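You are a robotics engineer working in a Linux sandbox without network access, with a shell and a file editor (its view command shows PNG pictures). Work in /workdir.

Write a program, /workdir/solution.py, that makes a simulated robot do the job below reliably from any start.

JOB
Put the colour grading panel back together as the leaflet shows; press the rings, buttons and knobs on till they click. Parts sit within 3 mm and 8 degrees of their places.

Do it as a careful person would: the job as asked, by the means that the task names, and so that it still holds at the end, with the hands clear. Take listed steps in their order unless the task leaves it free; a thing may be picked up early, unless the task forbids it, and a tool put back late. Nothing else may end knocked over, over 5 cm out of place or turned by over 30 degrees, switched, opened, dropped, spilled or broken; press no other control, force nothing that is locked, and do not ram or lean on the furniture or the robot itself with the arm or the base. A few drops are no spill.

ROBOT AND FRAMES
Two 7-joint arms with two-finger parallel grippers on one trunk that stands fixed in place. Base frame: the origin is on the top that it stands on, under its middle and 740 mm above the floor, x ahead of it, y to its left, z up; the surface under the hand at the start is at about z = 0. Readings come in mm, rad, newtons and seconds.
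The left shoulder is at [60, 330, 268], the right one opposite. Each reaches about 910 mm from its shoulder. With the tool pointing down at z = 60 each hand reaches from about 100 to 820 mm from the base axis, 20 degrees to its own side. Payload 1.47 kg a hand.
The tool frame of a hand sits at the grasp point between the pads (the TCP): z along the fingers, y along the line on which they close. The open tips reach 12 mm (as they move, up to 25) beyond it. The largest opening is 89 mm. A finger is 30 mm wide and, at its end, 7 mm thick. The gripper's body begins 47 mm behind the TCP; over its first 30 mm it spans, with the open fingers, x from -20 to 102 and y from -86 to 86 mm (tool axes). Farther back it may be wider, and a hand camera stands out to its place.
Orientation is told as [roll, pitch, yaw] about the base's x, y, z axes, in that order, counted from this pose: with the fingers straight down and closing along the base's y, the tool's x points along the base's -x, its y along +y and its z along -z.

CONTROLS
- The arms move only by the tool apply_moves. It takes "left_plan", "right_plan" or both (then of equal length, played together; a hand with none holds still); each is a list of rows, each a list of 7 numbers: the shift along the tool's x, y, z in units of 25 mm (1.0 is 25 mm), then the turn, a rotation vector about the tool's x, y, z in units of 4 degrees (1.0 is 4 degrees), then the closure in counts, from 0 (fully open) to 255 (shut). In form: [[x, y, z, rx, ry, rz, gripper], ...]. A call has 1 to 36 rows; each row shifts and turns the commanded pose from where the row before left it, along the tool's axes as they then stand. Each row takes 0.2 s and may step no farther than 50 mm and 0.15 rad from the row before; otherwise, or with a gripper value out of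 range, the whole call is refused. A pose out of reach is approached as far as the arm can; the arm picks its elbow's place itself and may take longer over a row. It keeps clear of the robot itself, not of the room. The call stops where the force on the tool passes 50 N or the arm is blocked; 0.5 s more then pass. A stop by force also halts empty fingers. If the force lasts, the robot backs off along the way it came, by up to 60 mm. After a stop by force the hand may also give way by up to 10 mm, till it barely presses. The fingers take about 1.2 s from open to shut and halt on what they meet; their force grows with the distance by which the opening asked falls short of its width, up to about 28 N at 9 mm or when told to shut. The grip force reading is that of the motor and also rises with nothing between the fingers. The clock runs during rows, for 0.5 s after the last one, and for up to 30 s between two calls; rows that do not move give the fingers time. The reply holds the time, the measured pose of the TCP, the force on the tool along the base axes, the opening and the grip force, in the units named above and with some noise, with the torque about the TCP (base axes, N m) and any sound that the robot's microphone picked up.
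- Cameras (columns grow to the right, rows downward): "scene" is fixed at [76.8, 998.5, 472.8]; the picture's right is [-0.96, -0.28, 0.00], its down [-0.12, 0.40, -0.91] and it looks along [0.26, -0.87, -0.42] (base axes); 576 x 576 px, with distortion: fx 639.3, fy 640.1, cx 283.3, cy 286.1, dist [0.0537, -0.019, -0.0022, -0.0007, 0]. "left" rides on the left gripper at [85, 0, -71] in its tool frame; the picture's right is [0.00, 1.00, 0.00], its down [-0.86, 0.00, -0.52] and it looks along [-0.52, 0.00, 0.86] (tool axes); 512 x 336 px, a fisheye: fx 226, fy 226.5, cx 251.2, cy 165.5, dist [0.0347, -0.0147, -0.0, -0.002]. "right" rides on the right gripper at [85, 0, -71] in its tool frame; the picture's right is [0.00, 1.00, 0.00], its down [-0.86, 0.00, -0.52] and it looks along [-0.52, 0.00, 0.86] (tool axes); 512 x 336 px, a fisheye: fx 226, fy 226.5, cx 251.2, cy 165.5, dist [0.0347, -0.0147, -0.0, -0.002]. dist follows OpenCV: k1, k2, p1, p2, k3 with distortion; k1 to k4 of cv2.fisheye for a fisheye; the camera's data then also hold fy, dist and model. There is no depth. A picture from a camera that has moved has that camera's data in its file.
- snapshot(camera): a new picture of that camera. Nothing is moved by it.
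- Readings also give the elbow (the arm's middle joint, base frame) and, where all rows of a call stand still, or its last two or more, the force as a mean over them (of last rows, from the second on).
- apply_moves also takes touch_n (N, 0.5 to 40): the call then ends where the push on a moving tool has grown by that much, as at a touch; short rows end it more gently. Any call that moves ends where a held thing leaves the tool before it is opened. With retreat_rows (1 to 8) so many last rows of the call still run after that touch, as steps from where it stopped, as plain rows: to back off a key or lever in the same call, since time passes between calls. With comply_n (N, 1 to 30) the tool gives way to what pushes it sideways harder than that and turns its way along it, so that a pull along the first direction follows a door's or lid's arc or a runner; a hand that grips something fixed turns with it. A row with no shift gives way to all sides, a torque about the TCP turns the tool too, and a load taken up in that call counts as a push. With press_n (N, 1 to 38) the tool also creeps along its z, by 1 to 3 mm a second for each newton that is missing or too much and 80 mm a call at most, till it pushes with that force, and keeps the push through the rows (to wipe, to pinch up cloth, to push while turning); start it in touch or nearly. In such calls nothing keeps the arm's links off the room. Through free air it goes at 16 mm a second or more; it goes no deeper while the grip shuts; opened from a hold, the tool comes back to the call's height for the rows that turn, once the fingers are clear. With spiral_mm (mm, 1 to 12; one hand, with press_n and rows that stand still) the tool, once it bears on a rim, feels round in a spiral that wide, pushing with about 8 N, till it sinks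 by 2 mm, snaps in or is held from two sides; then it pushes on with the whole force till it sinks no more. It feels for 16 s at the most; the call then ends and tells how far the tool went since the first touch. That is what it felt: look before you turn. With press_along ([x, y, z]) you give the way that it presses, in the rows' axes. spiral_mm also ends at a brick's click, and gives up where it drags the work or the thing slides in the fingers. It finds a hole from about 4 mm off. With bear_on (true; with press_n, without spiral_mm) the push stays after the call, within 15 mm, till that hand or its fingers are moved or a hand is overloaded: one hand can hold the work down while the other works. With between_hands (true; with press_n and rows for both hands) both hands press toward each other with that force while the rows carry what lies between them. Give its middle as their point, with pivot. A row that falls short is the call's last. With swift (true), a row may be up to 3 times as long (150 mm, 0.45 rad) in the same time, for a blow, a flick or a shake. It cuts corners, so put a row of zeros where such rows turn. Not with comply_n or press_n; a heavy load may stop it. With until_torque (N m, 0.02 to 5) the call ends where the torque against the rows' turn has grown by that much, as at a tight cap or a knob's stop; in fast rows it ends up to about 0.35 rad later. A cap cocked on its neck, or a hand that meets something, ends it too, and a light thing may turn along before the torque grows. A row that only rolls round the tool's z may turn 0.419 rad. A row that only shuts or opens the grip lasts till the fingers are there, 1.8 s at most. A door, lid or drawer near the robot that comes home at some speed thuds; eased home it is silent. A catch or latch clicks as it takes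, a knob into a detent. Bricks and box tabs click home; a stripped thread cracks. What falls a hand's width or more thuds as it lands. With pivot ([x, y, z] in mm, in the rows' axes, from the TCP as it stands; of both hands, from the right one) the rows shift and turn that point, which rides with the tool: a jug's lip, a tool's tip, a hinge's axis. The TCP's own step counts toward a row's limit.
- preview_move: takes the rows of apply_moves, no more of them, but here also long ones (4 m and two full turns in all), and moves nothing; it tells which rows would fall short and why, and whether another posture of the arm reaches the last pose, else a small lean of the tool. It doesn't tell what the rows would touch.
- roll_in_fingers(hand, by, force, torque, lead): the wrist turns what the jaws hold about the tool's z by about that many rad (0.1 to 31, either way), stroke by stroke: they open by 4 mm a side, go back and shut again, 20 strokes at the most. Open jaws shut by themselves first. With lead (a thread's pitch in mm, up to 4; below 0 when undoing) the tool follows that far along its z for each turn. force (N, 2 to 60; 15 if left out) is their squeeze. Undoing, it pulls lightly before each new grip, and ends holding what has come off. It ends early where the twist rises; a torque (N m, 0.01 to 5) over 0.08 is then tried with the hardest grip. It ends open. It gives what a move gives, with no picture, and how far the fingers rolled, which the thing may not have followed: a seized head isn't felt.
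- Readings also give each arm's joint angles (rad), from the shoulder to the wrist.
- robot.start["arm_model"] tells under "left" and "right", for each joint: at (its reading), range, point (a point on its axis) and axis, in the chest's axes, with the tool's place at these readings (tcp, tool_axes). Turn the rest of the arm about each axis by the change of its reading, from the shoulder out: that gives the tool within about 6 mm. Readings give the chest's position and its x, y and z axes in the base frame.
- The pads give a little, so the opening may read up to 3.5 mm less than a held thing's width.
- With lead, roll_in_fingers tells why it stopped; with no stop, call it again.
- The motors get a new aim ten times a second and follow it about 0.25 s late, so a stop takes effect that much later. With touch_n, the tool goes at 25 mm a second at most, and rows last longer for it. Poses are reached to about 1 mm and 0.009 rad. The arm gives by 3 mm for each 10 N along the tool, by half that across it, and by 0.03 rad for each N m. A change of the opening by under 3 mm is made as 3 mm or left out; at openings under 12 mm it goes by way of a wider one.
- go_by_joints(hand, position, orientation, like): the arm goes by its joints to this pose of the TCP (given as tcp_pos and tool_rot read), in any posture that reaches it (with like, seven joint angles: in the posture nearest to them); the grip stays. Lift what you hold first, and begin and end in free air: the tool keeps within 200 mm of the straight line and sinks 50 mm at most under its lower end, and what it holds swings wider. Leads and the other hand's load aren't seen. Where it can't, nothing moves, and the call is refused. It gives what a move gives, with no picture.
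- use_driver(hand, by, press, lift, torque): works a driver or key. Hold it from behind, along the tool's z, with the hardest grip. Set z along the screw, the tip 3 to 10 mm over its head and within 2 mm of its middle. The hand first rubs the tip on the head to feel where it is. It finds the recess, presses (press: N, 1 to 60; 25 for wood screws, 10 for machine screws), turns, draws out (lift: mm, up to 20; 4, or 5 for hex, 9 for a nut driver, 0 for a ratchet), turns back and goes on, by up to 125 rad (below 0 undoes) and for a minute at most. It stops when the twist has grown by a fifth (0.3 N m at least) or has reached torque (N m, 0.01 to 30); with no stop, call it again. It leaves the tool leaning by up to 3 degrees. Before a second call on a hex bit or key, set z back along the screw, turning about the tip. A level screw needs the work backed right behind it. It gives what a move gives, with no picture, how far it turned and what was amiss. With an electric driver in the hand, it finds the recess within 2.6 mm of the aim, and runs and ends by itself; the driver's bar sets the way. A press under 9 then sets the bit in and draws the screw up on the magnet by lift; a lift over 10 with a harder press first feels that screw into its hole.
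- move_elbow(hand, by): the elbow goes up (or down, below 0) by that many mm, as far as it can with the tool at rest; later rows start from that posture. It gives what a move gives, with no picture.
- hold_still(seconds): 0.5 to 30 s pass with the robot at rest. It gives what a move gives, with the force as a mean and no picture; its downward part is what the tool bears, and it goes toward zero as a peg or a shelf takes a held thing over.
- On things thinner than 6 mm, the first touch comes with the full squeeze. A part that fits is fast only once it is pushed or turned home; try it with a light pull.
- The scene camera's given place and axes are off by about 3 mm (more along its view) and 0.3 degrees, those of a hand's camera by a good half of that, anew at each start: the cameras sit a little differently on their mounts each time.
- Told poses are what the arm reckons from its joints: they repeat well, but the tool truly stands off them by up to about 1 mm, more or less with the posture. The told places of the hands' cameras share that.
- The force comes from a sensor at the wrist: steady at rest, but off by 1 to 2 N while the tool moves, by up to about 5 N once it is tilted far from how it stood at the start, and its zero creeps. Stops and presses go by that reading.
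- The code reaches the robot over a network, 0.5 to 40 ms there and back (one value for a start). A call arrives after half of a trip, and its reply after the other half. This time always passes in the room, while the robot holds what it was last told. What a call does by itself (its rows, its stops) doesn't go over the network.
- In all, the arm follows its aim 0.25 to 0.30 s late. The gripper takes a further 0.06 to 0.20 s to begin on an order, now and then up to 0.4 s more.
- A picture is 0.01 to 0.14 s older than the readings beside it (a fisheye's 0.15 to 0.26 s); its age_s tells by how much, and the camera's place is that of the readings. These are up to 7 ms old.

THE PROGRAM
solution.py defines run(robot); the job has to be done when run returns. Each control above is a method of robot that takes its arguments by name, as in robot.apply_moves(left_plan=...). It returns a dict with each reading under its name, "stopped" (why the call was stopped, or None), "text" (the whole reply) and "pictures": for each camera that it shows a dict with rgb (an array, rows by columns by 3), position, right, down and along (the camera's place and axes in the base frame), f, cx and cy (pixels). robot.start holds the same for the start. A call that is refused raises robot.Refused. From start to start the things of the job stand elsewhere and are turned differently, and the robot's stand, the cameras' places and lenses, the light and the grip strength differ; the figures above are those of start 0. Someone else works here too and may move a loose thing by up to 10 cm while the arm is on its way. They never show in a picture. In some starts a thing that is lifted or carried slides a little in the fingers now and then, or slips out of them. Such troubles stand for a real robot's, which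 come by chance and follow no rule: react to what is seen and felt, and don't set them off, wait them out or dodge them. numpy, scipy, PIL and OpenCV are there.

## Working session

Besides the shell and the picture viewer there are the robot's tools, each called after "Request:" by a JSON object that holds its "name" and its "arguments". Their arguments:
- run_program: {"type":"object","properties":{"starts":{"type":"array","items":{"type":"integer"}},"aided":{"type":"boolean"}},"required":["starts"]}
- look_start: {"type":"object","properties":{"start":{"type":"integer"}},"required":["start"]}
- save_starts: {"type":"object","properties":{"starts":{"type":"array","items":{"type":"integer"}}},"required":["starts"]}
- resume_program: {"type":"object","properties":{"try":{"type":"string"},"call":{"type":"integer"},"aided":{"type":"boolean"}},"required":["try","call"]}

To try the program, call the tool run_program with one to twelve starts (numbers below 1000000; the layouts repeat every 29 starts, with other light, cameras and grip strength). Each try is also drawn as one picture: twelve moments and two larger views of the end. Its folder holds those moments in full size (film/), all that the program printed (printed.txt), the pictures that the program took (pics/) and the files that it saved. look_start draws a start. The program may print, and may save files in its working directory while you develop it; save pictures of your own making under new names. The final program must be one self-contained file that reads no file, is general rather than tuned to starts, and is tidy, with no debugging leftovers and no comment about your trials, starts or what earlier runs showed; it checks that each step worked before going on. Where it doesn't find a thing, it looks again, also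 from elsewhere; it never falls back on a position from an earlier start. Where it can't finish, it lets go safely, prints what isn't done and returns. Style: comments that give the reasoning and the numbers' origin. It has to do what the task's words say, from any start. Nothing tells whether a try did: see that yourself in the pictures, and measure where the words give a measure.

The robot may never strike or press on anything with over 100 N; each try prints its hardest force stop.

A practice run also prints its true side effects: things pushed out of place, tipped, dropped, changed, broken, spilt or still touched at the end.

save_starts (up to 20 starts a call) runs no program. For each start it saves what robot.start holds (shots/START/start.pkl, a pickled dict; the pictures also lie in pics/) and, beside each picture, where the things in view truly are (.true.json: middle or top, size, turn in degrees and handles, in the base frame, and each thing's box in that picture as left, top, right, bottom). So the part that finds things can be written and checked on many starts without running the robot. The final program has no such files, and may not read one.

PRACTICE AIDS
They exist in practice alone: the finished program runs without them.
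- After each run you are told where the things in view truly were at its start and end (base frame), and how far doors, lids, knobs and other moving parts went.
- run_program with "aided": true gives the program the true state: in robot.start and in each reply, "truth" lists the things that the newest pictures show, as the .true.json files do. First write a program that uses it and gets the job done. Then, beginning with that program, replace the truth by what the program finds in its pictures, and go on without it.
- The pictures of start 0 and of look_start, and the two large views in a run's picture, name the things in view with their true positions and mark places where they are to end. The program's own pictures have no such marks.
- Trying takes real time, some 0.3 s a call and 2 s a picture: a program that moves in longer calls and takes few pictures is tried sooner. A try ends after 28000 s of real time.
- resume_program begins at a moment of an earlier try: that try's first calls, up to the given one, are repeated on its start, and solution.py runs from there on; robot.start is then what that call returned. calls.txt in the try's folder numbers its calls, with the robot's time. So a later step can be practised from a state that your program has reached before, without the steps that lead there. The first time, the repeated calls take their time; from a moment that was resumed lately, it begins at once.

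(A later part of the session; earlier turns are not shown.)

```bash
cd /workdir && cat src/a_head.py src/b_view.py
```

```text
"""Puts the colour grading panel together: balls, rings, buttons, knobs, in the leaflet's order.

Lengths are in mm, angles in rad, forces in N; places are in the base frame unless said otherwise.
"""
import contextlib
import functools
import heapq
import itertools
from dataclasses import dataclass, field

import cv2
import numpy as np
from numpy.lib.stride_tricks import sliding_window_view
from scipy.optimize import least_squares
from scipy.spatial.transform import Rotation

# ---------------------------------------------------------------- the things of the job
# Sizes were measured on the things themselves, by touch and by triangulation.
MAT_TOP = 10.3
MAT_HALF = np.array([170.0, 420.0])
PANEL_TOP = MAT_TOP + 34.0
PANEL_HALF = np.array([175.0, 100.0])

# Half width, half height of each kind of part.
SIZE = {"ball": (22.0, 22.0), "ring": (29.0, 6.5), "button": (9.5, 6.0), "knob": (10.0, 8.5)}
RING_BORE = 19.3
# The height of a part's middle when it is home. Before the click it rests 1.5 mm higher.
SEATED = {"ball": 42.0, "ring": 50.8, "button": 50.6, "knob": 52.8}
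# Radius and top of what takes it: the collar round a well, a square stem, a shaft.
POSTS = {"ring": (25.5, 50.3), "button": (5.7, 51.0), "knob": (3.0, 55.0)}
# How far the finger tips reach past its middle: far enough to hold it, and still clear of the panel.
GRIP_DEPTH = {"ball": 4.5, "ring": 2.5, "button": 2.5, "knob": 3.0}

# The leaflet's steps 2 to 5, in its order: the kit's parts of each kind, and their seats (u, v) in
# the panel's frame. u runs the way the labels read, v from the wells toward the knobs.
KIT = {"ball": ["teal", "white", "orange"],
       "ring": ["silver"] * 3,
       "button": ["white", "yellow", "red", "green", "white"],
       "knob": ["silver", "silver", "red", "green", "blue", "silver"]}
SEATS = {"ball": [(114.0 * i, -46.0) for i in (-1, 0, 1)],
         "ring": [(114.0 * i, -46.0) for i in (-1, 0, 1)],
         "button": [(56.0 * i, 22.0) for i in range(-2, 3)],
         "knob": [(56.0 * i - 140, 72.0) for i in range(6)]}
HUES = {"red": 0, "orange": 22, "yellow": 49, "green": 138, "teal": 182, "blue": 224}     # degrees

# The printed labels are flat and sharp, so they are the panel's landmarks:
# middle of the ink (u, v), half length, half height.
LABELS = np.array([
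    [-139.9, 53.2, 20.0, 2.6], [-84.3, 53.2, 20.0, 2.6], [-28.4, 53.2, 7.7, 2.6],
    [27.9, 53.2, 13.0, 2.6], [83.4, 53.0, 9.8, 2.6], [139.7, 53.4, 8.3, 2.6],
    [-111.7, 5.2, 10.5, 2.6], [-56.6, 5.2, 11.0, 2.6], [-0.9, 5.2, 10.0, 2.6],
    [55.7, 5.2, 10.5, 2.6], [111.6, 5.3, 10.5, 2.6],
    [-113.9, -84.6, 27.0, 3.7], [-0.4, -84.6, 27.0, 3.7], [114.3, -84.6, 32.0, 3.7]])

BASES = {"left": np.array([60.0, 330.0]), "right": np.array([60.0, -330.0])}
UP = np.array([0.0, 0.0, 1.0])
DOWN = np.diag([-1.0, 1.0, -1.0])      # the tool's axes at roll = pitch = yaw = 0


# ---------------------------------------------------------------- geometry
def norm(v):
    return np.linalg.norm(v, axis=-1)


def unit(v):
    return v / np.maximum(norm(v), 1e-9)[..., None]


def wrap(angle):
    return (angle + np.pi) % (2 * np.pi) - np.pi


def heading(v):
    return np.arctan2(v[1], v[0])


def level(angle):
    """The horizontal unit vector of this heading."""
    return np.array([np.cos(angle), np.sin(angle), 0.0])


def turn(rotvec):
    return cv2.Rodrigues(np.asarray(rotvec, float))[0]


def rotvec(axes):
    return Rotation.from_matrix(axes).as_rotvec()


def swing(a, b):
    """The rotation vector of the shortest turn that takes the unit vector a to b."""
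    axis = np.cross(a, b)
    return unit(axis) * np.arctan2(norm(axis), a @ b)


def at_height(xy, z):
    xy = np.asarray(xy, float)[..., :2]
    return np.concatenate([xy, np.broadcast_to(z, xy.shape[:-1])[..., None]], -1)


def corners(low, high):
    return np.array(list(itertools.product(*zip(low, high))), float)


def beyond(excess):
    """The signed distance to a box, from how far a point exceeds it along each of its axes."""
    return norm(np.maximum(excess, 0)) + np.minimum(excess.max(-1), 0)


@dataclass
class Pose:
    """Where the tool is: its TCP and its axes (columns)."""
    point: np.ndarray
    axes: np.ndarray

    def shifted(self, by):
        return Pose(self.point + by, self.axes)

    def back(self, mm):
        """The same, drawn back along the fingers."""
        return self.shifted(-mm * self.axes[:, 2])

    def place(self, local):
        return self.point + local @ self.axes.T

    def holds(self, part):
        """This part, in the tool's frame."""
        return part.moved((part.middle - self.point) @ self.axes, self.axes.T @ part.axes)

    def carries(self, held):
        """A part given in the tool's frame, in the base frame."""
        return held.moved(self.place(held.middle), self.axes @ held.axes)


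def attitude(yaw, lean=np.zeros(3)):
    """The tool's axes when turned by yaw and then leant by a level rotation vector.
    At yaw 0 the camera is on the tool's side toward -x."""
    return turn(lean) @ turn(UP * yaw) @ DOWN


def yaw_and_lean(axes):
    lean = swing(-UP, axes[:, 2])
    return heading(-(turn(-lean) @ axes)[:, 0]), lean


@dataclass
class Plate:
    """A level rectangle: the mat or the panel."""
    middle: np.ndarray
    yaw: float
    half: np.ndarray
    top: float

    def axes(self):
        return turn(UP * self.yaw)

    def place(self, uv, above=0.0):
        return at_height(self.middle + np.asarray(uv) @ self.axes()[:2, :2].T, self.top + above)

    def local(self, points):
        return (points[..., :2] - self.middle) @ self.axes()[:2, :2]

    def outside(self, points):
        """How far outside the outline these points lie (below 0: inside)."""
        return beyond(np.abs(self.local(points)) - self.half)

    def distance(self, points):
        return beyond(np.stack([self.outside(points), points[..., 2] - self.top], -1))


@dataclass(eq=False)
class Part:
    """A loose part. The third column of its axes points out of its top."""
    kind: str
    colour: str
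    middle: np.ndarray
    axes: np.ndarray
    score: float = 0.0        # how well its edges fit the pictures
    share: float = 0.0        # the same, as a share of what perfect edges would give
    lead: float = 0.0         # by how much it beats the best of the quite different poses
    views: list = field(default_factory=list)
    promise: float = 0.0      # how much it looked like a part in the survey
    examined: bool = False    # it has been seen from close by
    doubtful: bool = False    # it didn't show in a close view of its neighbour

    def tilt(self):
        return np.arccos(np.clip(self.axes[2, 2], -1, 1))

    def moved(self, middle, axes):
        return Part(self.kind, self.colour, middle, axes)

    def distance(self, points):
        """How far these points are from the part (below 0: inside)."""
        wide, high = SIZE[self.kind]
        q = np.abs((points - self.middle) @ self.axes)
        if self.kind == "ball":
            return norm(q) - wide
        across = q[..., :2] if self.kind == "button" else norm(q[..., :2])[..., None]
        return beyond(np.concatenate([across - wide, q[..., 2:] - high], -1))


def reach_along(kind, axes, direction):
    """How far a part with these axes reaches from its middle in this direction."""
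    wide, high = SIZE[kind]
    x, y, z = np.moveaxis(np.abs(direction @ axes), -1, 0)
    if kind == "ball":
        return wide + 0 * z
    return high * z + wide * (x + y if kind == "button" else np.hypot(x, y))


def hull_points(part):
    wide, high = SIZE[part.kind]
    if part.kind == "button":
        points = corners([-wide, -wide, -high], [wide, wide, high])
    else:
        rim = np.array([level(a) for a in np.arange(16) * np.pi / 8]) * wide
        rows = [(np.cos(a), np.sin(a)) for a in np.linspace(-1.3, 1.3, 5)] if part.kind == "ball" else [(1, -1), (1, 1)]
        points = np.vstack([rim * r + UP * high * z for r, z in rows])
    return part.middle + points @ part.axes.T


# ---------------------------------------------------------------- the gripper's shape
def tip_reach(opening):
    """How far the finger tips reach beyond the TCP: they swing on 55 mm links (12 to 25 mm)."""
    return np.sqrt(55.0 ** 2 - (opening / 2 - 9) ** 2) - 29.8


def finger_boxes(opening):
    """Boxes (low, high) in tool axes round the pad, its backing and the links of both fingers."""
    tip, y = tip_reach(opening), opening / 2
    one = [([-15, y, tip - 42], [15, y + 7, tip]),
           ([-9, y + 7, tip - 42], [9, y + 13, tip - 6]),
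           ([-13, y - 2, tip - 56], [13, y + 22, tip - 38]),
           ([-13, min(y, 20), -95], [13, y + 42, tip - 52])]
    return one + [([a[0], -b[1], a[2]], [b[0], -a[1], b[2]]) for a, b in one]


def box_points(low, high, spacing):
    counts = np.ceil(np.subtract(high, low) / spacing).astype(int) + 1
    return np.array(list(itertools.product(*(np.linspace(*side) for side in zip(low, high, counts)))))


CAMERA = np.array([85.0, 0.0, -71.0])
WRIST = 270.0      # from the TCP back to the wrist's joints
# The gripper's body, the boxes of the camera and the cable on it, and the arm up to the wrist.
BODY = np.vstack([box_points([-20, -55, -77], [21, 55, -47], 30), box_points([75, -22, -95], [108, 22, -64], 22),
                  box_points([30, -15, -125], [75, 15, -80], 45), box_points([-62, -25, -117], [-45, 25, -80], 25),
                  [level(a) * (41 if z > -150 else 55) + UP * z
                   for a in np.arange(12) * np.pi / 6 for z in (-77, -120, -170, -220, -WRIST)]])


@functools.lru_cache(maxsize=None)
def gripper_points(opening):
    """Points all over the gripper, in tool axes. Along the fingers' edges they are only 2 mm apart,
    or the mat's rim could come between them."""
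    spacings = [[(5, 7, 11), (30, 7, 2)], [(9, 7, 12), (18, 7, 3)], [26], [45]] * 2
    return np.vstack([BODY] + [box_points(*box, spacing) for box, some in zip(finger_boxes(opening), spacings)
                               for spacing in some])


# ---------------------------------------------------------------- pictures
class Camera:
    """What is learnt about a hand's camera during the run; all its pictures share it."""

    def __init__(self):
        self.mount = np.zeros(6)               # shift and turn off its told place, in its own axes
        self.gains = np.ones(3, np.float32)    # takes out its colour cast

    def balance(self, views):
        """The table is grey, and it is the largest bright thing in sight."""
        points = Chart(10.0, 0.0).points
        colours = []
        for view in views:
            seen_colours, seen = view.sample(points)
            colours.append(seen_colours[seen & (view.steepness(points) > 0.55)])
        colours = np.vstack(colours)
        least = colours.min(1)
        table = np.median(colours[(least > np.percentile(least, 70)) & (least <= np.percentile(least, 95))], 0)
        self.gains *= table.mean() / table


class View:
    """One picture of a hand's fisheye camera, with the tool's pose at that moment."""

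    def __init__(self, picture, tcp, tool, opening, camera):
        self.rgb = np.asarray(picture["rgb"]).astype(np.float32)
        self.tcp, self.tool, self.opening, self.camera = tcp, tool, opening, camera
        self.told = np.array(picture["position"], float)
        u, _, vt = np.linalg.svd(np.array([picture["right"], picture["down"], picture["along"]], float))
        self.told_axes = u @ vt
        self.focal = np.array([picture["f"], picture.get("fy", picture["f"])], float)
        self.centre = np.array([picture["cx"], picture["cy"]], float)
        self.dist = np.asarray(picture.get("dist", np.zeros(4)), float)[:4]
        self.clear = self._clear_pixels()

    @property
    def eye(self):
        return self.told + self.camera.mount[:3] @ self.told_axes

    def project(self, points):
        q = (points - self.eye) @ (self.told_axes.T @ turn(self.camera.mount[3:]))
        radius = np.hypot(q[..., 0], q[..., 1]) + 1e-9
        angle = np.minimum(np.arctan2(radius, q[..., 2]), 1.5)
        bent = angle * np.polyval(np.r_[self.dist[::-1], 1], angle ** 2)
        return q[..., :2] * (bent / radius)[..., None] * self.focal + self.centre

    def paint_out(self, mask, points):
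        """Blanks the outline of these points in a mask of the picture's size."""
        cv2.fillConvexPoly(mask, cv2.convexHull(np.rint(self.project(points)).astype(np.int32)), 0)

    def _clear_pixels(self):
        """1 where the picture shows the room, not the lens's rim or the gripper."""
        rows, columns = np.indices(self.rgb.shape[:2])
        mask = (np.hypot(columns - self.centre[0], rows - self.centre[1]) < 1.08 * self.focal[0]).astype(np.uint8)
        for low, high in finger_boxes(self.opening) + [([-20, -55, -65], [21, 55, -46])]:
            self.paint_out(mask, self.tcp + corners(low, high) @ self.tool.T)
        mask[[0, -1]] = 0
        return mask

    def sample(self, points, mask=None):
        """The colours seen at a grid of points, and which of them are in clear sight."""
        px = self.project(points).astype(np.float32)
        seen = cv2.remap(self.clear if mask is None else mask, px[..., 0], px[..., 1], cv2.INTER_NEAREST)
        colours = cv2.remap(self.rgb, px[..., 0], px[..., 1], cv2.INTER_CUBIC, borderMode=cv2.BORDER_REPLICATE)
        return np.clip(colours, 0, 255) * self.camera.gains, seen > 0

    def steepness(self, points):
        """The cosine of the angle between the line of sight and the vertical."""
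        return unit(self.eye - points)[..., 2]

    def sharpness(self, points):
        """Pixels per mm on a level surface at these points."""
        return self.focal[0] * self.steepness(points) / norm(self.eye - points)


def grid(origin, first, second, rows, columns):
    return origin + np.arange(rows)[:, None, None] * first + np.arange(columns)[None, :, None] * second


class Chart:
    """The table within the arms' reach, as seen from above: rows run along x, columns along y."""
    LOW = np.array([-60.0, -780.0])
    HIGH = np.array([720.0, 780.0])

    def __init__(self, step, z):
        self.step = step
        rows, columns = ((self.HIGH - self.LOW) / step).astype(int)
        self.points = grid(at_height(self.LOW, z), level(0) * step, level(np.pi / 2) * step, rows, columns)

    def mosaic(self, views):
        """Each spot from the view that shows it best."""
        image = np.zeros(self.points.shape, np.float32)
        best = np.zeros(self.points.shape[:2])
        for view in views:
            colours, seen = view.sample(self.points)
            quality = view.sharpness(self.points) * seen
            better = quality > np.maximum(best, 0.15)
            image[better], best[better] = colours[better], quality[better]
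        return image, best > 0


def hue_and_saturation(rgb):
    hsv = cv2.cvtColor(np.asarray(rgb, np.float32).reshape(-1, 1, 3), cv2.COLOR_RGB2HSV).reshape(np.shape(rgb))
    return hsv[..., 0], hsv[..., 1]


def warmth(rgb):
    """Log of red over blue: about 0.5 on the brown mat and its rim, about 0 on anything grey."""
    return np.log((rgb[..., 0] + 8) / (rgb[..., 2] + 8))


# ---------------------------------------------------------------- the mat
def find_mat(views):
    """The mat's place, or None. It tells how high a part lies and where a finger has room."""
    chart = Chart(8.0, MAT_TOP)
    image, seen = chart.mosaic(views)
    lit = seen & (image.mean(-1) > 0.4 * np.percentile(image.mean(-1)[seen], 80))
    brown = (np.clip(warmth(image) / 0.1 - 2, -1, 1) * lit).astype(np.float32)
    cells = (np.moveaxis(np.indices((125, 125)), 0, -1) - 62) * chart.step
    found = []
    for yaw in np.radians(np.arange(-90, 90, 3)):
        outside = Plate(np.zeros(2), yaw, MAT_HALF, MAT_TOP).outside(cells)
        outline = -np.sign(outside) * (np.abs(outside) < 40)
        score = cv2.filter2D(brown, -1, (outline / np.abs(outline).sum()).astype(np.float32),
                             borderType=cv2.BORDER_CONSTANT)
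        best = np.unravel_index(score.argmax(), score.shape)
        found.append((score[best], Plate(chart.points[best][:2], yaw, MAT_HALF, MAT_TOP)))
    score, mat = max(found, key=lambda f: f[0])
    if score < 0.4:
        return None
    for span in (25, 8):
        mat = fit_mat_edges(mat, views, span)
    return mat


def fit_mat_edges(mat, views, span):
    """Fits the outline to where brown turns grey; the bright table bleeds 1.5 mm into the pale rim.
    Only views from over the mat count for an edge: from outside, its side would be taken for its top."""
    offsets = np.arange(-span, span + 0.1, 0.5)
    found = []
    for axis, sign in itertools.product((0, 1), (-1, 1)):
        outward, along = np.eye(2)[axis] * sign, np.eye(2)[1 - axis]
        stations = np.arange(20 - mat.half[1 - axis], mat.half[1 - axis] - 19, 15)
        points = mat.place(stations[:, None, None] * along + (mat.half[axis] + offsets)[:, None] * outward)
        for view in views:
            if mat.local(view.eye) @ outward > mat.half[axis] + 5:
                continue
            colours, seen = view.sample(points)
            profile = cv2.GaussianBlur(colours[..., 0] - colours[..., 2], (9, 1), 2)
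            fall = (profile[:, :-4] - profile[:, 4:]) / (colours.mean(-1).min(1, keepdims=True) + 8)
            for i, j in enumerate(fall.argmax(1)):
                if seen[i].all() and fall[i, j] > 0.08 and view.sharpness(points[i, j]) > 0.4:
                    found.append((*points[i, j + 2, :2], *outward))
    if len(found) < 10:
        return mat
    found = np.array(found)

    def gaps(x):
        local = Plate(x[:2], x[2], mat.half, mat.top).local(found[:, :2])
        return np.r_[(local * found[:, 2:]).sum(1) - np.abs(found[:, 2:]) @ mat.half + 1.5, (x[:2] - mat.middle) / 50]

    x = least_squares(gaps, np.r_[mat.middle, mat.yaw], loss="soft_l1", f_scale=0.7, x_scale=[1, 1, 0.003]).x
    return Plate(x[:2], x[2], mat.half, mat.top)


# ---------------------------------------------------------------- the panel
def rough_panels(views):
    """Likely places of the panel, the best first: a dark rectangle with a pattern of white ink."""
    chart = Chart(3.0, PANEL_TOP)
    image, seen = chart.mosaic(views)
    grey = image.mean(-1)
    dark = seen & (warmth(image) < 0.15) & (hue_and_saturation(image)[1] < 0.4) & (grey < 150)
    body = cv2.morphologyEx(dark.astype(np.uint8), cv2.MORPH_CLOSE, np.ones((5, 5), np.uint8))
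    smooth = cv2.medianBlur(grey.astype(np.uint8), 9).astype(np.float32)
    ink = np.clip((grey - smooth) / (smooth + 10) * 2, 0, 1) * body
    ink = cv2.GaussianBlur(ink.astype(np.float32), (0, 0), 1.0)
    body = body.astype(np.float32)
    reach = 72
    cells = (np.moveaxis(np.indices((2 * reach + 1,) * 2), 0, -1) - reach) * chart.step
    found = []
    for yaw in np.radians(np.arange(0, 360, 3)):
        model = Plate(np.zeros(2), yaw, PANEL_HALF, PANEL_TOP)
        outside, uv = model.outside(cells), model.local(cells)
        inside, border = outside < -4, (outside > 6) & (outside < 20)
        printed = np.zeros(inside.shape, bool)
        for u, v, long, high in LABELS:
            printed |= (np.abs(uv[..., 0] - u) < long) & (np.abs(uv[..., 1] - v) < high + 1)
        shape = inside / inside.sum() - 0.5 * border / border.sum()
        pattern = printed / printed.sum() - inside / inside.sum()
        score = (cv2.filter2D(body, -1, shape.astype(np.float32), borderType=cv2.BORDER_CONSTANT)
                 + 3 * cv2.filter2D(ink, -1, pattern.astype(np.float32), borderType=cv2.BORDER_CONSTANT))
        best = np.unravel_index(score.argmax(), score.shape)
        found.append((score[best], Plate(chart.points[best][:2], yaw, PANEL_HALF, PANEL_TOP)))
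    return [panel for _, panel in sorted(found, key=lambda f: -f[0])[:6]]


def read_labels(view, panel, slack, cover=()):
    """The labels seen within slack of where they should be: rows of (index, column, row).
    cover holds the parts that may stand in the way."""
    mask = view.clear.copy()
    for part in cover:
        view.paint_out(mask, hull_points(part))
    step, axes, found = 0.4, panel.axes(), []
    for index, (u, v, long, high) in enumerate(LABELS):
        middle = panel.place((u, v))
        if view.steepness(middle) < 0.62 or view.sharpness(middle) < 0.55:
            continue
        box = np.rint(np.array([high + 2.2, long + 2.5]) / step).astype(int)
        half = box + int(slack / step)
        points = grid(middle - step * (half[0] * axes[:, 1] + half[1] * axes[:, 0]),
                      step * axes[:, 1], step * axes[:, 0], *(2 * half + 1))
        colours, seen = view.sample(points, mask)
        if seen.mean() < 0.7:
            continue
        grey = colours.mean(-1)
        ground = np.percentile(grey[seen], 30)
        ink = np.clip(grey / (ground + 1) - 1, 0, 3) * seen
        band = cv2.blur(ink, (int(2 * long / step) | 1, int(2 * high / step) | 1), borderType=cv2.BORDER_CONSTANT)
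        inner = band[box[0]:-box[0], box[1]:-box[1]]
        row, column = np.unravel_index(inner.argmax(), inner.shape)
        window = np.s_[row:row + 2 * box[0] + 1, column:column + 2 * box[1] + 1]
        if inner.max() < 0.25 or not seen[window].all():
            continue
        weight = np.clip(ink[window] / np.percentile(ink[window], 98) - 0.2, 0, 1)
        weight /= weight.sum()
        spot = np.tensordot(weight, points[window], 2)
        spread = np.sqrt(np.tensordot(weight, ((points[window] - spot) @ axes[:, :2]) ** 2, 2))
        # Ink spread evenly over a length 2a has a standard deviation of 0.58 a.
        if abs(spread[0] / (0.58 * long) - 1) < 0.14 and spread[1] < 0.58 * high + 0.8:
            found.append((index, *view.project(spot)))
    return np.array(found).reshape(-1, 3)


def fit_panel(panel, sightings, camera):
    """Fits the panel's place to labels read in several views: (view, rows of read_labels).
    If the views' camera is given, its mount is fitted too. Returns the panel and how many labels
    agree with it."""
    start = np.r_[panel.middle, panel.yaw, 0.0]
    # Loose ties keep what the labels leave open. A tool stands off its reading by about 1 mm, and a
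    # camera off its told place by 2 mm (more along its view) and 0.003 rad; a label by 0.3 pixels.
    spreads = np.array([30, 30, 0.1, 0.7])
    if camera:
        start, spreads = np.r_[start, camera.mount], np.r_[spreads, 2, 2, 3, [0.003] * 3]

    def misses(x):
        model = Plate(x[:2], x[2], PANEL_HALF, PANEL_TOP + x[3])
        if camera:
            camera.mount = x[4:].copy()
        out = []
        for view, rows in sightings:
            places = model.place(LABELS[rows[:, 0].astype(int), :2])
            out.append(((view.project(places) - rows[:, 1:]) * view.steepness(places)[:, None] ** 2).ravel())
        return np.concatenate(out + [0.3 * np.r_[x[:3] - start[:3], x[3:]] / spreads])

    x = least_squares(misses, start, loss="soft_l1", f_scale=0.4, x_scale=spreads.clip(0, 2)).x
    agreed = int((norm(misses(x)[:-len(x)].reshape(-1, 2)) < 1.5).sum())
    return Plate(x[:2], x[2], PANEL_HALF, PANEL_TOP), agreed


def settle_panel(panel, views, slacks, cover=(), camera=None):
    agreed = 0
    for slack in slacks:
        sightings = [(view, read_labels(view, panel, slack, cover)) for view in views]
        if sum(len(rows) for _, rows in sightings) < 2:
            return panel, 0
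        panel, agreed = fit_panel(panel, sightings, camera)
    return panel, agreed


def find_panel(views, cover=()):
    """The panel's place, or None."""
    fits = [settle_panel(panel, views, (6, 3), cover) for panel in rough_panels(views)]
    panel, agreed = max(fits, key=lambda fit: fit[1])
    return panel if agreed >= 6 else None


# ---------------------------------------------------------------- the leaflet
@dataclass
class Leaflet:
    """It stands behind the mat and leans back. On it, a runs to the right and h up its face."""
    foot: np.ndarray
    yaw: float
    LEAN, HALF_WIDTH, LENGTH = 0.515, 212.0, 320.0
    # Its picture "from above": the panel's middle (a, h) and the scale.
    PLAN, SCALE = np.array([128.3, 72.0]), 0.393

    def axes(self):
        """Columns: a, h, and the normal that points behind it."""
        return turn(UP * self.yaw) @ turn([0, self.LEAN, 0]) @ np.array([[0, 0, 1], [-1, 0, 0], [0, 1, 0.0]])

    def place(self, ah):
        return at_height(self.foot, 0.0) + np.asarray(ah) @ self.axes()[:, :2].T

    def inside(self, points):
        """How deep these points lie in the leaflet and its stand (below 0: clear of them)."""
        a, h, behind = np.moveaxis((points - at_height(self.foot, 0.0)) @ self.axes(), -1, 0)
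        return np.minimum(np.minimum(behind, self.HALF_WIDTH - np.abs(a)), self.LENGTH * np.cos(self.LEAN) - points[..., 2])

    def outlines(self):
        """Its face in tiles, since the fisheye bends long edges."""
        return [self.place(corners([a, h], [a + 53, h + 78]))
                for a in np.arange(-4, 4) * 53 for h in 10 + np.arange(4) * 78]


def leaflet_print():
    """The bottom row of the leaflet's pictures, a cell to a mm from (a, h) = (-205, 20): 1 is paper."""
    sheet = np.ones((106, 410), np.float32)
    for shade, outline in ((0.45, [(-183, 88), (-104, 73), (-116, 35), (-195, 50)]),
                           (0.0, [(-73, 117), (46, 94), (29, 38), (-92, 62)]),
                           (0.0, [(61, 34), (196, 34), (196, 110), (61, 110)])):
        cv2.fillConvexPoly(sheet, np.array(outline) + (205, -20), shade)
    for kind, seats in SEATS.items():
        for seat in seats:
            spot = np.rint(Leaflet.PLAN + np.array(seat) * Leaflet.SCALE + (205, -20)).astype(int)
            cv2.circle(sheet, spot, round(SIZE[kind][0] * Leaflet.SCALE), 0.6, -1)
    return sheet


def find_leaflet(views, mat):
    """The leaflet's place, or None: where its print agrees best with the views."""
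    sheet = leaflet_print()

    def agreement(x, step):
        cells = np.moveaxis(np.indices(sheet.shape)[::-1], 0, -1)[step // 2::step, step // 2::step] + (-205, 20)
        wanted = cv2.GaussianBlur(sheet, (0, 0), step / 2)[step // 2::step, step // 2::step]
        points, total = Leaflet(x[:2], x[2]).place(cells), 0.0
        for view in views:
            colours, seen = view.sample(points)
            if seen.sum() > 20:
                grey, model = (v[seen] - v[seen].mean() for v in (colours.mean(-1), wanted))
                fit = grey @ model / (norm(grey) * norm(model) + 1e-6)
                total += (fit - 0.3) * (seen * view.sharpness(points)).mean()
        return total

    views = sorted(views, key=lambda v: -v.sample(Leaflet(mat.place((MAT_HALF[0] + 35, 0))[:2], mat.yaw).place(
        grid(np.array([-200.0, 30]), np.array([0, 20.0]), np.array([40.0, 0]), 5, 11)))[1].sum())[:4]
    x = max((np.r_[mat.place((MAT_HALF[0] + back, side))[:2], mat.yaw]
             for back in range(0, 121, 12) for side in range(-150, 151, 15)), key=lambda x: agreement(x, 10))
    for mm, step in [(8, 6), (4, 4), (4, 4), (2, 3), (2, 3), (1, 2), (0.5, 2)]:
        x = max((x + np.array(d) * [mm, mm, mm / 300] for d in itertools.product((-1, 0, 1), repeat=3)),
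                key=lambda x: agreement(x, step))
    return Leaflet(x[:2], x[2]) if agreement(x, 2) > 0.08 else None


def read_leaflet(views, leaflet):
    """The colour that the picture "from above" shows at each seat, kind by kind, or None if
    these views don't tell it clearly."""
    plan = {}
    for kind, seats in SEATS.items():
        dots = grid(np.full(2, -0.6), np.array([0.3, 0]), np.array([0, 0.3]), 5, 5).reshape(-1, 2) * SIZE[kind][0]
        points = leaflet.place(leaflet.PLAN + (np.array(seats)[:, None] + dots) * leaflet.SCALE)
        colours, seen = map(np.hstack, zip(*(view.sample(points) for view in views)))
        if seen.sum(1).min() < len(dots):
            return None
        hue, saturation = hue_and_saturation((colours * seen[..., None]).sum(1) / seen.sum(1)[:, None])

        def agreement(order):
            return sum(saturation[i] * np.cos(np.radians(hue[i] - HUES[c])) for i, c in enumerate(order) if c in HUES)

        best, *others = sorted(set(itertools.permutations(KIT[kind])), key=agreement, reverse=True)
        if others and agreement(best) - agreement(others[0]) < 0.05:
            return None
        plan[kind] = list(best)
    return plan
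```

```bash
cd /workdir && cat src/e_hand.py src/f_plan.py
```

```text
# ---------------------------------------------------------------- moving a hand
OPEN = 89.0


class Trouble(Exception):
    """A step didn't work out; the job looks again and tries anew."""


class NoWay(Trouble):
    """An arm can't get to any of the poses that would do."""

    def __init__(self, hand):
        super().__init__(f"the {hand.name} hand finds no way there")
        self.hand = hand


class Missing(Trouble):
    """A part isn't where it should be; it was last seen at place."""

    def __init__(self, part, place, how):
        super().__init__(f"the {part.colour} {part.kind} {how}")
        self.place = place


class Hand:
    def __init__(self, robot, name):
        self.robot, self.name, self.base = robot, name, BASES[name]
        self.side = np.sign(self.base[1])
        self.camera = Camera()
        self.closure = 0
        self.held = None       # the part between the fingers, in the tool's frame
        self.parked = False
        self.clicked = False   # a click was heard since this was last cleared
        self.read(robot.start)
        # Rows count from the commanded pose, which is never told, so it is tracked here.
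        self.aim = self.pose

    def read(self, reply):
        axes = Rotation.from_euler("xyz", reply[self.name + "_tool_rot"]).as_matrix() @ DOWN
        self.pose = Pose(np.array(reply[self.name + "_tcp_pos"], float), axes)
        self.opening = float(reply[self.name + "_grip_width"])
        self.joints = reply[self.name + "_joint angles"]
        self.clicked |= any(sound in reply.get("text", "").partition("heard:")[2] for sound in ("snap", "click"))

    def radius(self, point):
        return norm(point[..., :2] - self.base)

    def outward(self, pose):
        """The yaw at which the camera is on the side away from the arm's base."""
        return heading(pose.back(WRIST).point[:2] - self.base) + np.pi

    def twist(self, pose):
        """How far the last joint is turned from its middle in this pose, about."""
        return wrap(yaw_and_lean(pose.axes)[0] - self.outward(pose))

    def strain(self, pose):
        """A cost for poses near the arm's limits, None beyond them. The wrist comes no nearer to
        the base's axis than 185 to 250 mm, by its height, and no farther from the shoulder than 725;
        the last joint turns 3.05 rad either way. The robot's preview has the last word."""
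        wrist = pose.back(WRIST).point
        near, far, twist = self.radius(wrist), norm(wrist - at_height(self.base, 268.0)), abs(self.twist(pose))
        near -= np.clip(0.7 * (290 - wrist[2]), 0, 50)
        if near < 180 or far > 705:
            return None
        return (max(230 - near, 0) / 15 + max(205 - near, 0) / 4 + max(far - 660, 0) / 30
                + 2 * max(twist - 1.7, 0) + 10 * max(twist - 2.6, 0))

    def wound_up(self):
        """Rows let the elbow drift sideways and the wrist flip over, till a joint meets its end.
        In the usual posture the arm lies in one upright plane, with joints 3 and 5 near 0."""
        return abs(self.joints[2]) > 1.0 or abs(self.joints[4]) > 1.7

    def unwind(self, pose):
        """Goes by the joints to a pose high over the table, into the usual posture."""
        usual = [-self.side * heading(pose.point[:2] - self.base), -0.5, 0.0, 2.3, 0.0, 1.3, self.side * self.twist(pose)]
        self.robot.go_by_joints(hand=self.name, position=pose.point.tolist(), like=[float(a) for a in usual],
                                orientation=[0.0, 0.0, float(yaw_and_lean(pose.axes)[0])])
        self.play(self.still())

    def turning(self, pose):
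        """How far the last joint has to turn to get to this pose."""
        return abs(self.twist(pose) - self.side * self.joints[6])

    def sweep(self, start, end):
        """Poses from start to end. The last joint turns the way that keeps it off its ends, and
        the wrist goes round the arm's base instead of across it."""
        (yaw0, lean0), (yaw1, lean1) = yaw_and_lean(start.axes), yaw_and_lean(end.axes)
        felt = self.outward(start) + self.side * self.joints[6]
        yaw0 = felt + wrap(yaw0 - felt)
        yaw1 = self.outward(start) + wrap(self.outward(end) - self.outward(start)) + self.twist(end)
        near0, near1 = (self.radius(pose.back(WRIST).point) for pose in (start, end))
        count = int(max(norm(end.point - start.point) / 42, (abs(yaw1 - yaw0) + norm(lean1 - lean0)) / 0.145)) + 1
        poses = []
        for t in np.arange(1, count + 1) / count:
            pose = Pose(start.point + (end.point - start.point) * t,
                        attitude(yaw0 + (yaw1 - yaw0) * t, lean0 + (lean1 - lean0) * t))
            spoke = pose.back(WRIST).point[:2] - self.base
            lack = min(235, near0 + (near1 - near0) * t) - norm(spoke)
            poses.append(pose.shifted(at_height(unit(spoke) * max(lack, 0), 0.0)))
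        return poses

    def rows(self, poses, stride):
        """Rows through these poses, none longer than stride mm (None: one row to each pose)."""
        rows, last = [], self.aim
        for pose in poses:
            shift, spin = pose.point - last.point, rotvec(last.axes.T @ pose.axes)
            count = int(max(norm(shift) / stride, norm(spin) / 0.149)) + 1 if stride else 1
            for i in range(count):
                step = shift @ last.axes @ turn(spin * i / count)
                rows.append([*map(float, np.r_[step / 25, np.degrees(spin) / 4] / count), self.closure])
            last = pose
        return rows

    def still(self, count=1):
        return [[0.0] * 6 + [self.closure]] * count

    def can_follow(self, poses):
        thinned = poses[::-(len(poses) // 36 + 1)][::-1]
        try:
            reply = self.robot.preview_move(**{self.name + "_plan": self.rows(thinned, None)})
        except self.robot.Refused:
            return False
        return "short" not in reply["text"]

    def play(self, rows, **options):
        """One call. Unless told otherwise, the commanded pose is then taken to be the measured one."""
        self.parked = False
        reply = self.robot.apply_moves(**{self.name + "_plan": rows}, **options)
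        self.read(reply)
        if self.held and "left the tool" in str(reply["stopped"]):
            # Empty fingers need 1.2 s to shut.
            self.read(self.robot.apply_moves(**{self.name + "_plan": self.still(6)}))
        self.aim = self.pose
        if self.held and self.opening < 4:
            part, self.held = self.held, None
            raise Missing(part, self.pose.point, "has slipped out of the fingers")
        return reply

    def arrive(self, goal):
        """Readings scatter by 0.3 mm round the commanded pose: the mean of both is the best guess."""
        miss, spin = self.pose.point - goal.point, rotvec(goal.axes.T @ self.pose.axes)
        if norm(miss) < 1.2 and norm(spin) < 0.015:
            self.aim = Pose(goal.point + miss / 2, goal.axes @ turn(spin / 2))
        return norm(miss) < 4 and norm(spin) < 0.05

    def move(self, poses, exact=True):
        """Through free air. The still row at the end lets the arm and the camera catch up."""
        # A part that slips out keeps its speed, and a ball rolls on: 75 mm/s for it, 140 for others.
        stride = 45 if not self.held else 15 if self.held.kind == "ball" else 28
        rows = self.rows(poses, stride) + self.still()
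        for first in range(0, len(rows), 36):
            stopped = self.play(rows[first:first + 36])["stopped"]
            if stopped and not self.held and "left the tool" in stopped:
                # Empty fingers have only come off what they touched.
                return self.move(poses[np.argmin([norm(p.point - self.pose.point) for p in poses]):], exact)
            if stopped:
                raise Trouble(f"the {self.name} hand was stopped: {stopped}")
        if not self.arrive(poses[-1]) and exact:
            raise Trouble(f"the {self.name} hand fell short of its goal")

    def feel(self, goal, newtons=4.5, stride=4.0):
        """Creeps to the goal; True if it touched something on the way. The force reading is off by
        up to 2 N while the tool moves, so a touch counts from twice that."""
        stride = max(stride, norm(goal.point - self.aim.point) / 35)
        if self.play(self.rows([goal], stride), touch_n=newtons)["stopped"]:
            return True
        self.arrive(goal)
        return False

    def work_in(self, newtons):
        """Feels round in a spiral for the way in and pushes the held part down."""
        self.play(self.still(2), press_n=newtons, spiral_mm=4)

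    def press(self, newtons):
        """Pushes down until this force is reached. Arm and fingers give by 0.3 to 0.6 mm a newton
        and a stop comes 0.25 s late, so at 1 mm a row the force overshoots by 4 N at the most.
        The last row takes the load off at once."""
        rows = [[0.0, 0.0, mm / 25, 0.0, 0.0, 0.0, self.closure] for mm in [1] * int(0.6 * newtons + 6) + [-8]]
        self.play(rows, touch_n=newtons, retreat_rows=1)

    def want_opening(self, mm):
        """The fingers go there with the next move. A count closes them by 0.352 mm."""
        if not self.held:
            self.closure = int(np.clip(round((89.3 - mm) / 0.352), 0, 255))

    def set_opening(self, mm):
        aim = self.aim
        self.want_opening(mm)
        self.play(self.still())
        self.arrive(aim)

    def look(self):
        picture = self.robot.snapshot(camera=self.name)["pictures"][self.name]
        return View(picture, self.pose.point, self.pose.axes, self.opening, self.camera)


# ---------------------------------------------------------------- planning
HOVER = 45.0      # how far before a grasp the hand stops to look
# The tool can pitch 62 degrees with its camera on the high side before its cable box meets the
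# mat, and 25 the other way before the camera does.
PITCHES = np.radians([-25.0, 62.0])


@dataclass
class Seat:
    kind: str
    colour: str
    uv: tuple
    filled: bool = False
    clicked: bool = False      # its part was heard to click home

    def part(self, panel):
        """The part as it sits here, clicked home."""
        return Part(self.kind, self.colour, at_height(panel.place(self.uv), SEATED[self.kind]), panel.axes())


class Room(Ground):
    """The ground and all that stands on it."""

    def __init__(self, mat, panel, leaflet, seats):
        super().__init__(mat, panel, leaflet)
        self.seats = seats
        self.loose = []        # parts, and spots that may be parts
        self.stands = []       # where the balls' low brass stands are, or may be

    def seated(self):
        return [seat.part(self.panel) for seat in self.seats if seat.filled]

    def empty_seats(self, kind, colour):
        return [seat for seat in self.seats if (seat.kind, seat.colour) == (kind, colour) and not seat.filled]

    def cover(self, on_panel):
        return super().cover(on_panel) + [hull_points(part) for part in self.seated() if on_panel]

    def legible(self, pose):
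        """How many labels the hand's camera sees from this pose: those between the fingers and the
        picture's top edge that no seated part hides."""
        outline = box_points([-1, -1], [1, 1], (0.4, 2)) * (LABELS[:, None, 2:] + 2.5)
        points = self.panel.place(LABELS[:, None, :2] + outline)
        x, y, _ = np.moveaxis((points - pose.point) @ pose.axes, -1, 0)
        clear = (x > 10) & (x < 105) & (np.abs(y) < 120)
        rays = pose.place(CAMERA) - points
        for part, height in itertools.product(self.seated(), (6, 12, 17)):
            clear &= part.distance(points + rays * height / rays[..., 2:]) > 0.5
        return clear.all(1).sum()

    def posts(self):
        """Upright cylinders (place, radius, top): the arms' feet, the trunk, and the bare seats."""
        posts = [(base, *shape) for base in BASES.values() for shape in ((65, 16), (54, 330))]
        posts += [(np.zeros(2), 54, 600), (np.array([55.0, 0]), 42, 115)]
        posts += [(point[:2], 17, MAT_TOP + 5) for point in self.stands]
        return posts + [(self.panel.place(seat.uv)[:2], *POSTS[seat.kind]) for seat in self.seats if seat.kind in POSTS]

    def clearance(self, points, without=None):
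        """The least distance from these points to anything, less how far its place may be off."""
        gaps = [points[:, 2], self.mat.distance(points) - 0.5, self.panel.distance(points) - 1,
                -self.leaflet.inside(points) - 3]
        low, high = points.min(0) - 60, points.max(0) + 60
        for place, radius, top in self.posts():
            if (low[:2] - radius < place).all() and (place < high[:2] + radius).all() and low[2] < top:
                gaps.append(beyond(np.stack([norm(points[:, :2] - place) - radius, points[:, 2] - top], -1)) - 1)
        gaps += [part.distance(points) - 2 for part in self.loose + self.seated()
                 if part is not without and not part.doubtful and (low < part.middle).all() and (part.middle < high).all()]
        return np.min(gaps)

    def round_the_bumps(self, hand, poses):
        """This way, bent sideways. A ball that slips out over a flat top stays near; one that falls on
        another ball or on a collar is shot off, perhaps off the table."""
        bumps = np.array([part.middle for part in self.loose if part.kind == "ball"]
                         + list(self.panel.place(SEATS["ball"])))[:, :2]
        aside = unit(np.cross(UP, poses[-1].point - poses[0].point))
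        bow = np.sin(np.pi * np.arange(1, len(poses) + 1) / len(poses))

        def bent(mm):
            return [pose.shifted(aside * mm * share) for pose, share in zip(poses, bow)]

        def risk(mm):
            if mm and any(hand.strain(pose) is None or hand.strain(pose) > 4 for pose in bent(mm)):
                return np.inf
            return abs(mm) / 400 + sum(np.exp(-(norm(bumps - pose.point[:2]) / 45) ** 4).sum() for pose in bent(mm))

        return bent(min(range(-100, 101, 20), key=risk))

    def route(self, hand, goal, opening):
        """A way from where the hand is: straight up, across at the lowest height that clears
        everything by 15 mm, and straight down. None if there is no such way."""
        shape = np.vstack([gripper_points(round(w)) for w in (opening, hand.opening)]
                          + ([hull_points(hand.held)] if hand.held else []))
        start = hand.aim
        across = hand.sweep(start, goal)
        if len(across) == 1 and norm((goal.point - start.point)[:2]) < 5:
            return across
        for floor in range(70, 270, 15):
            ends = [pose.shifted(UP * max(floor - pose.place(shape)[:, 2].min(), 0)) for pose in (start, goal)]
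            across = hand.sweep(*ends)
            if hand.held and hand.held.kind == "ball":
                across = self.round_the_bumps(hand, across)
            # Where an end itself is tight, as beside an arm's base, rising doesn't help.
            wanted = min([15] + [self.clearance(pose.shifted(UP * 60).place(shape)) - 4 for pose in ends])
            if all(self.clearance(pose.place(shape)) > wanted for pose in [ends[0]] + across):
                return ([ends[0]] if ends[0].point[2] > start.point[2] else []) + across + (
                    [goal] if ends[1].point[2] > goal.point[2] else [])
        return None


def cheapest(options, surcharge):
    """Yields the options, given as (cost, item), by rising cost. surcharge(item) adds to a cost, or
    rules the item out with None; it is slow, so it is asked only for those that come up."""
    heap = [(cost, i, False) for i, (cost, _) in enumerate(options)]
    heapq.heapify(heap)
    while heap:
        cost, i, final = heapq.heappop(heap)
        if final:
            yield options[i][1]
        elif (extra := surcharge(options[i][1])) is not None:
            heapq.heappush(heap, (cost + extra, i, True))


def tightness(gap, caution=1):
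    """The cost of passing this close to something."""
    return None if gap < 0.5 else 9 * caution * np.exp(-gap / (1.5 * caution))


def viewpoints(hand, room, target, offset, height):
    """Poses from which the camera sees the target from about offset beside straight above it."""
    outward = at_height(unit(target[:2] - hand.base), 0.0)
    yaw_now = yaw_and_lean(hand.aim.axes)[0]
    options = []
    for shift, turned, lean in itertools.product((0, -40, 25, 50, 80, 120, 160), range(12), (0, 0.25)):
        axes = attitude(yaw_now + turned * np.pi / 6, np.cross(UP, outward) * lean)
        pose = Pose(at_height(target + offset + outward * shift - axes @ CAMERA, height + 50 * lean), axes)
        # The camera sees from straight down to 52 degrees toward the fingers, which stand in
        # the way at the sides from 28 degrees on.
        x, y, z = (target - pose.place(CAMERA)) @ axes
        ahead, aside = np.degrees(np.arctan2([-x, abs(y)], z))
        strain = hand.strain(pose)
        if strain is not None and -1 < ahead < 50 and aside < (42 if ahead < 22 else 10):
            options.append((strain + abs(shift) / 25 + 0.7 * hand.turning(pose) + 2 * lean, pose))
    return cheapest(options, lambda pose: tightness(room.clearance(pose.place(gripper_points(OPEN))) - 6))


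@dataclass
class Grasp:
    pose: Pose
    width: float       # of the part, between the pads
    opening: float     # of the fingers on the way in
    direct: bool       # the part then sits in the fingers as it has to for its seat


def pinches(part, hand):
    """The ways to pinch a part: the closing direction, the width, where the pads bear (points from
    the part's middle, all in the base frame), and whether they meet it askew, on its edges."""
    wide, high = SIZE[part.kind]
    x, y, z = part.axes.T
    spread = np.array(list(itertools.product(np.linspace(-0.8, 0.8, 5), repeat=2)))
    if part.kind == "button":
        faces = [(x, y * wide, z * high), (y, x * wide, z * high), (z, x * wide, y * wide)]
    else:
        faces = [(z, x * wide * 0.8, y * wide * 0.8)] if part.kind == "knob" else []
        # A round part is borne along a line, a ball at a point; the pad has to reach 2.5 mm past them.
        first = unit(np.cross(z, UP)) if abs(z[2]) < 0.999 else level(yaw_and_lean(hand.aim.axes)[0] + np.pi / 2)
        for angle in np.arange(12) * np.pi / 12:
            across = turn(z * angle) @ first
            faces.append((across, np.cross(z, across) * 3, z * (3 if part.kind == "ball" else high)))
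    faces = [face for face in faces if abs(face[0][2]) < 0.55]
    # Beside an arm's base the hand may not get square to any face. The pads hold edges too.
    edges = [(across, np.cross(UP, across) * high, UP * high) for across in map(level, np.arange(12) * np.pi / 12)
             if wide < 20 and all(abs(across @ face[0]) < 0.99 for face in faces)]
    return [(across * sign, 2 * reach_along(part.kind, part.axes, across), spread @ sides, i >= len(faces))
            for i, (across, *sides) in enumerate(faces + edges) for sign in (1, -1)]


def setting_down(held):
    """How to pitch the tool to set a held part down as near upright as may be. Returns the pitch,
    the angle by which the part then has to tip over by itself, and how many more grasps it needs
    before it stands upright."""
    top = held.axes[:, 2]
    if held.kind == "ball":
        return 0.0, 0.0, 0
    if abs(top[1]) > 0.7:
        # Held by its top and bottom, it stays on its side; a button has to come down on a face.
        side = held.axes[:, 0]
        return (wrap(4 * np.arctan2(side[0], -side[2])) / 4 * (held.kind == "button")).clip(*PITCHES), 0.0, 1
    upright = np.arctan2(top[0], -top[2])
    if held.kind == "ring":
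        # Tilted, it holds the tool high enough to pitch far both ways; it falls back from up to 77 degrees.
        pitch = np.clip(upright, -PITCHES[1], PITCHES[1])
        return (pitch, abs(upright - pitch), 0) if abs(upright - pitch) < 1.1 else (0.0, 0.0, 3)
    # Upright, a knob or a button falls back from up to 50 degrees; on its side, a button from 32.
    for wanted, most, more in ((upright, 0.62, 0), (wrap(upright - np.pi / 2), 0.42, 1), (wrap(upright + np.pi / 2), 0.42, 1)):
        pitch = np.clip(wanted, *PITCHES)
        if abs(wanted - pitch) < most:
            return pitch, abs(wanted - pitch), more
    return 0.0, 0.0, 3


def pitched(yaw, pitch):
    return attitude(yaw) @ turn([0, pitch, 0])


def lowest(points, axes):
    """How far below the TCP the lowest of these points (tool frame) is."""
    return -(points @ axes[2]).min()


def grasps(hand, room, part, reaches_seat, failed):
    """The ways for this hand to take a part, the best first. failed holds grasps not to repeat."""
    options = []
    standing = part.tilt() < 0.02
    for across, width, bearing, askew in pinches(part, hand):
        down = unit(-UP + across * across[2])
        for pitch in np.radians([0, -10, 10, -20, 20, -27, 30, 40, 50, 60]):
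            along = turn(across * pitch) @ down
            axes = np.column_stack([np.cross(across, along), across, along])
            centred = Pose(part.middle - along * tip_reach(width), axes)
            strain = hand.strain(centred)
            if strain is None:
                continue
            held = centred.holds(part)
            down_pitch, tipping, more = setting_down(held)
            down_axes = pitched(0, down_pitch)
            cost = (strain + 0.5 * hand.turning(centred) + 3 * np.arccos(min(-along[2], 1)) + 7 * askew
                    + 6 * sum(np.trace(axes.T @ grasp.pose.axes) > 2.9 for grasp in failed))
            on_pad = bearing @ axes
            # depth: how far the tips reach past the part's middle. shift: of that middle, across the pads.
            for depth, shift in itertools.product((-2.0, 0.5, GRIP_DEPTH[part.kind], 5.0, 7.0), (0, -5, 5, -9, 9, -11.5, 11.5)):
                share = np.mean((np.abs(on_pad[:, 0] + shift) < 14) & (on_pad[:, 2] < depth - 0.5))
                if share < (0.99 if part.kind == "ball" else 0.4):
                    continue
                direct = (reaches_seat and depth == GRIP_DEPTH[part.kind] and abs(shift) < 6
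                          and (part.kind == "ball" or (standing and pitch == 0 and not askew)))
                price = cost + 3 * (1 - share) + abs(shift) / 9
                if not direct:
                    # The fall that is left when the pads' corners are down at the mat.
                    fall = lowest(np.array([[x - shift, 0, depth] for x in (-15, 15)]), down_axes) + 1.5
                    fall -= reach_along(part.kind, held.axes, down_axes[2])
                    price += 12 * (1 + more) + 5 * tipping + 0.7 * max(fall, 0) + abs(down_pitch)
                pose = centred.shifted(along * depth - axes[:, 0] * shift)
                options += [(price + extra, Grasp(pose, width, width + gap, direct)) for gap, extra in ((13, 0), (7, 2))]

    def surcharge(grasp):
        # The tips swing forward as they close.
        shape = np.vstack([gripper_points(round(w)) for w in (grasp.opening, grasp.width)])
        return tightness(min(room.clearance(grasp.pose.place(shape), part),
                             room.clearance(grasp.pose.back(HOVER).place(shape), part)), 1 + len(failed))

    return cheapest(options, surcharge)


def free_spots(hand, room, taker, goal):
    """Poses in which the hand sets what it holds down on the mat, with room all round and within easy
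    reach of taker, on the way to goal. The best come first."""
    pitch = setting_down(hand.held)[0]
    shape = np.vstack([gripper_points(round(hand.opening + gap)) for gap in (0, 14)])
    size = SIZE[hand.held.kind][0]
    options = []
    for uv in box_points(size + 25 - MAT_HALF, MAT_HALF - size - 25, 22):
        spot = room.mat.place(uv)
        free = min([room.panel.outside(spot)] + [norm((p.middle - spot)[:2]) - SIZE[p.kind][0] for p in room.loose]
                   + [norm((point - spot)[:2]) - 5 for point in room.stands]) - size
        if free < 22 or not all(240 < h.radius(spot) < 640 for h in (hand, taker)):
            continue
        cost = max(55 - free, 0) / 8 + (norm(spot - hand.pose.point) + norm(spot - goal)) / 300
        for yaw in np.arange(12) * np.pi / 6:
            axes = pitched(yaw, pitch)
            height = max(lowest(hull_points(hand.held), axes), lowest(shape, axes) + 1.5)
            pose = Pose(at_height(spot - axes @ hand.held.middle, MAT_TOP + height), axes)
            strain = hand.strain(pose)
            if strain is not None:
                options.append((cost + strain + 0.7 * hand.turning(pose), pose))
    return cheapest(options, lambda pose: tightness(room.clearance(pose.shifted(UP * 6).place(shape))))


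def seatings(hand, room, seat):
    """Poses in which the held part is home on its seat, the best first: those with the camera over
    the panel's labels."""
    goal = seat.part(room.panel)
    middle = hand.held.middle if hand.held else UP * 20
    yaw_now = yaw_and_lean(hand.aim.axes)[0]
    yaws = room.panel.yaw + np.arange(4) * np.pi / 2 if seat.kind == "button" else yaw_now + np.arange(18) * np.pi / 9
    options = []
    for axes in map(attitude, yaws):
        pose = Pose(goal.middle - axes @ middle, axes)
        strain = hand.strain(pose)
        if strain is not None:
            options.append((strain + 0.5 * hand.turning(pose) + 12 / (1 + room.legible(pose.shifted(UP * 28))), pose))
    return cheapest(options, lambda pose: tightness(-room.leaflet.inside(pose.place(BODY)).max() - 6))
```

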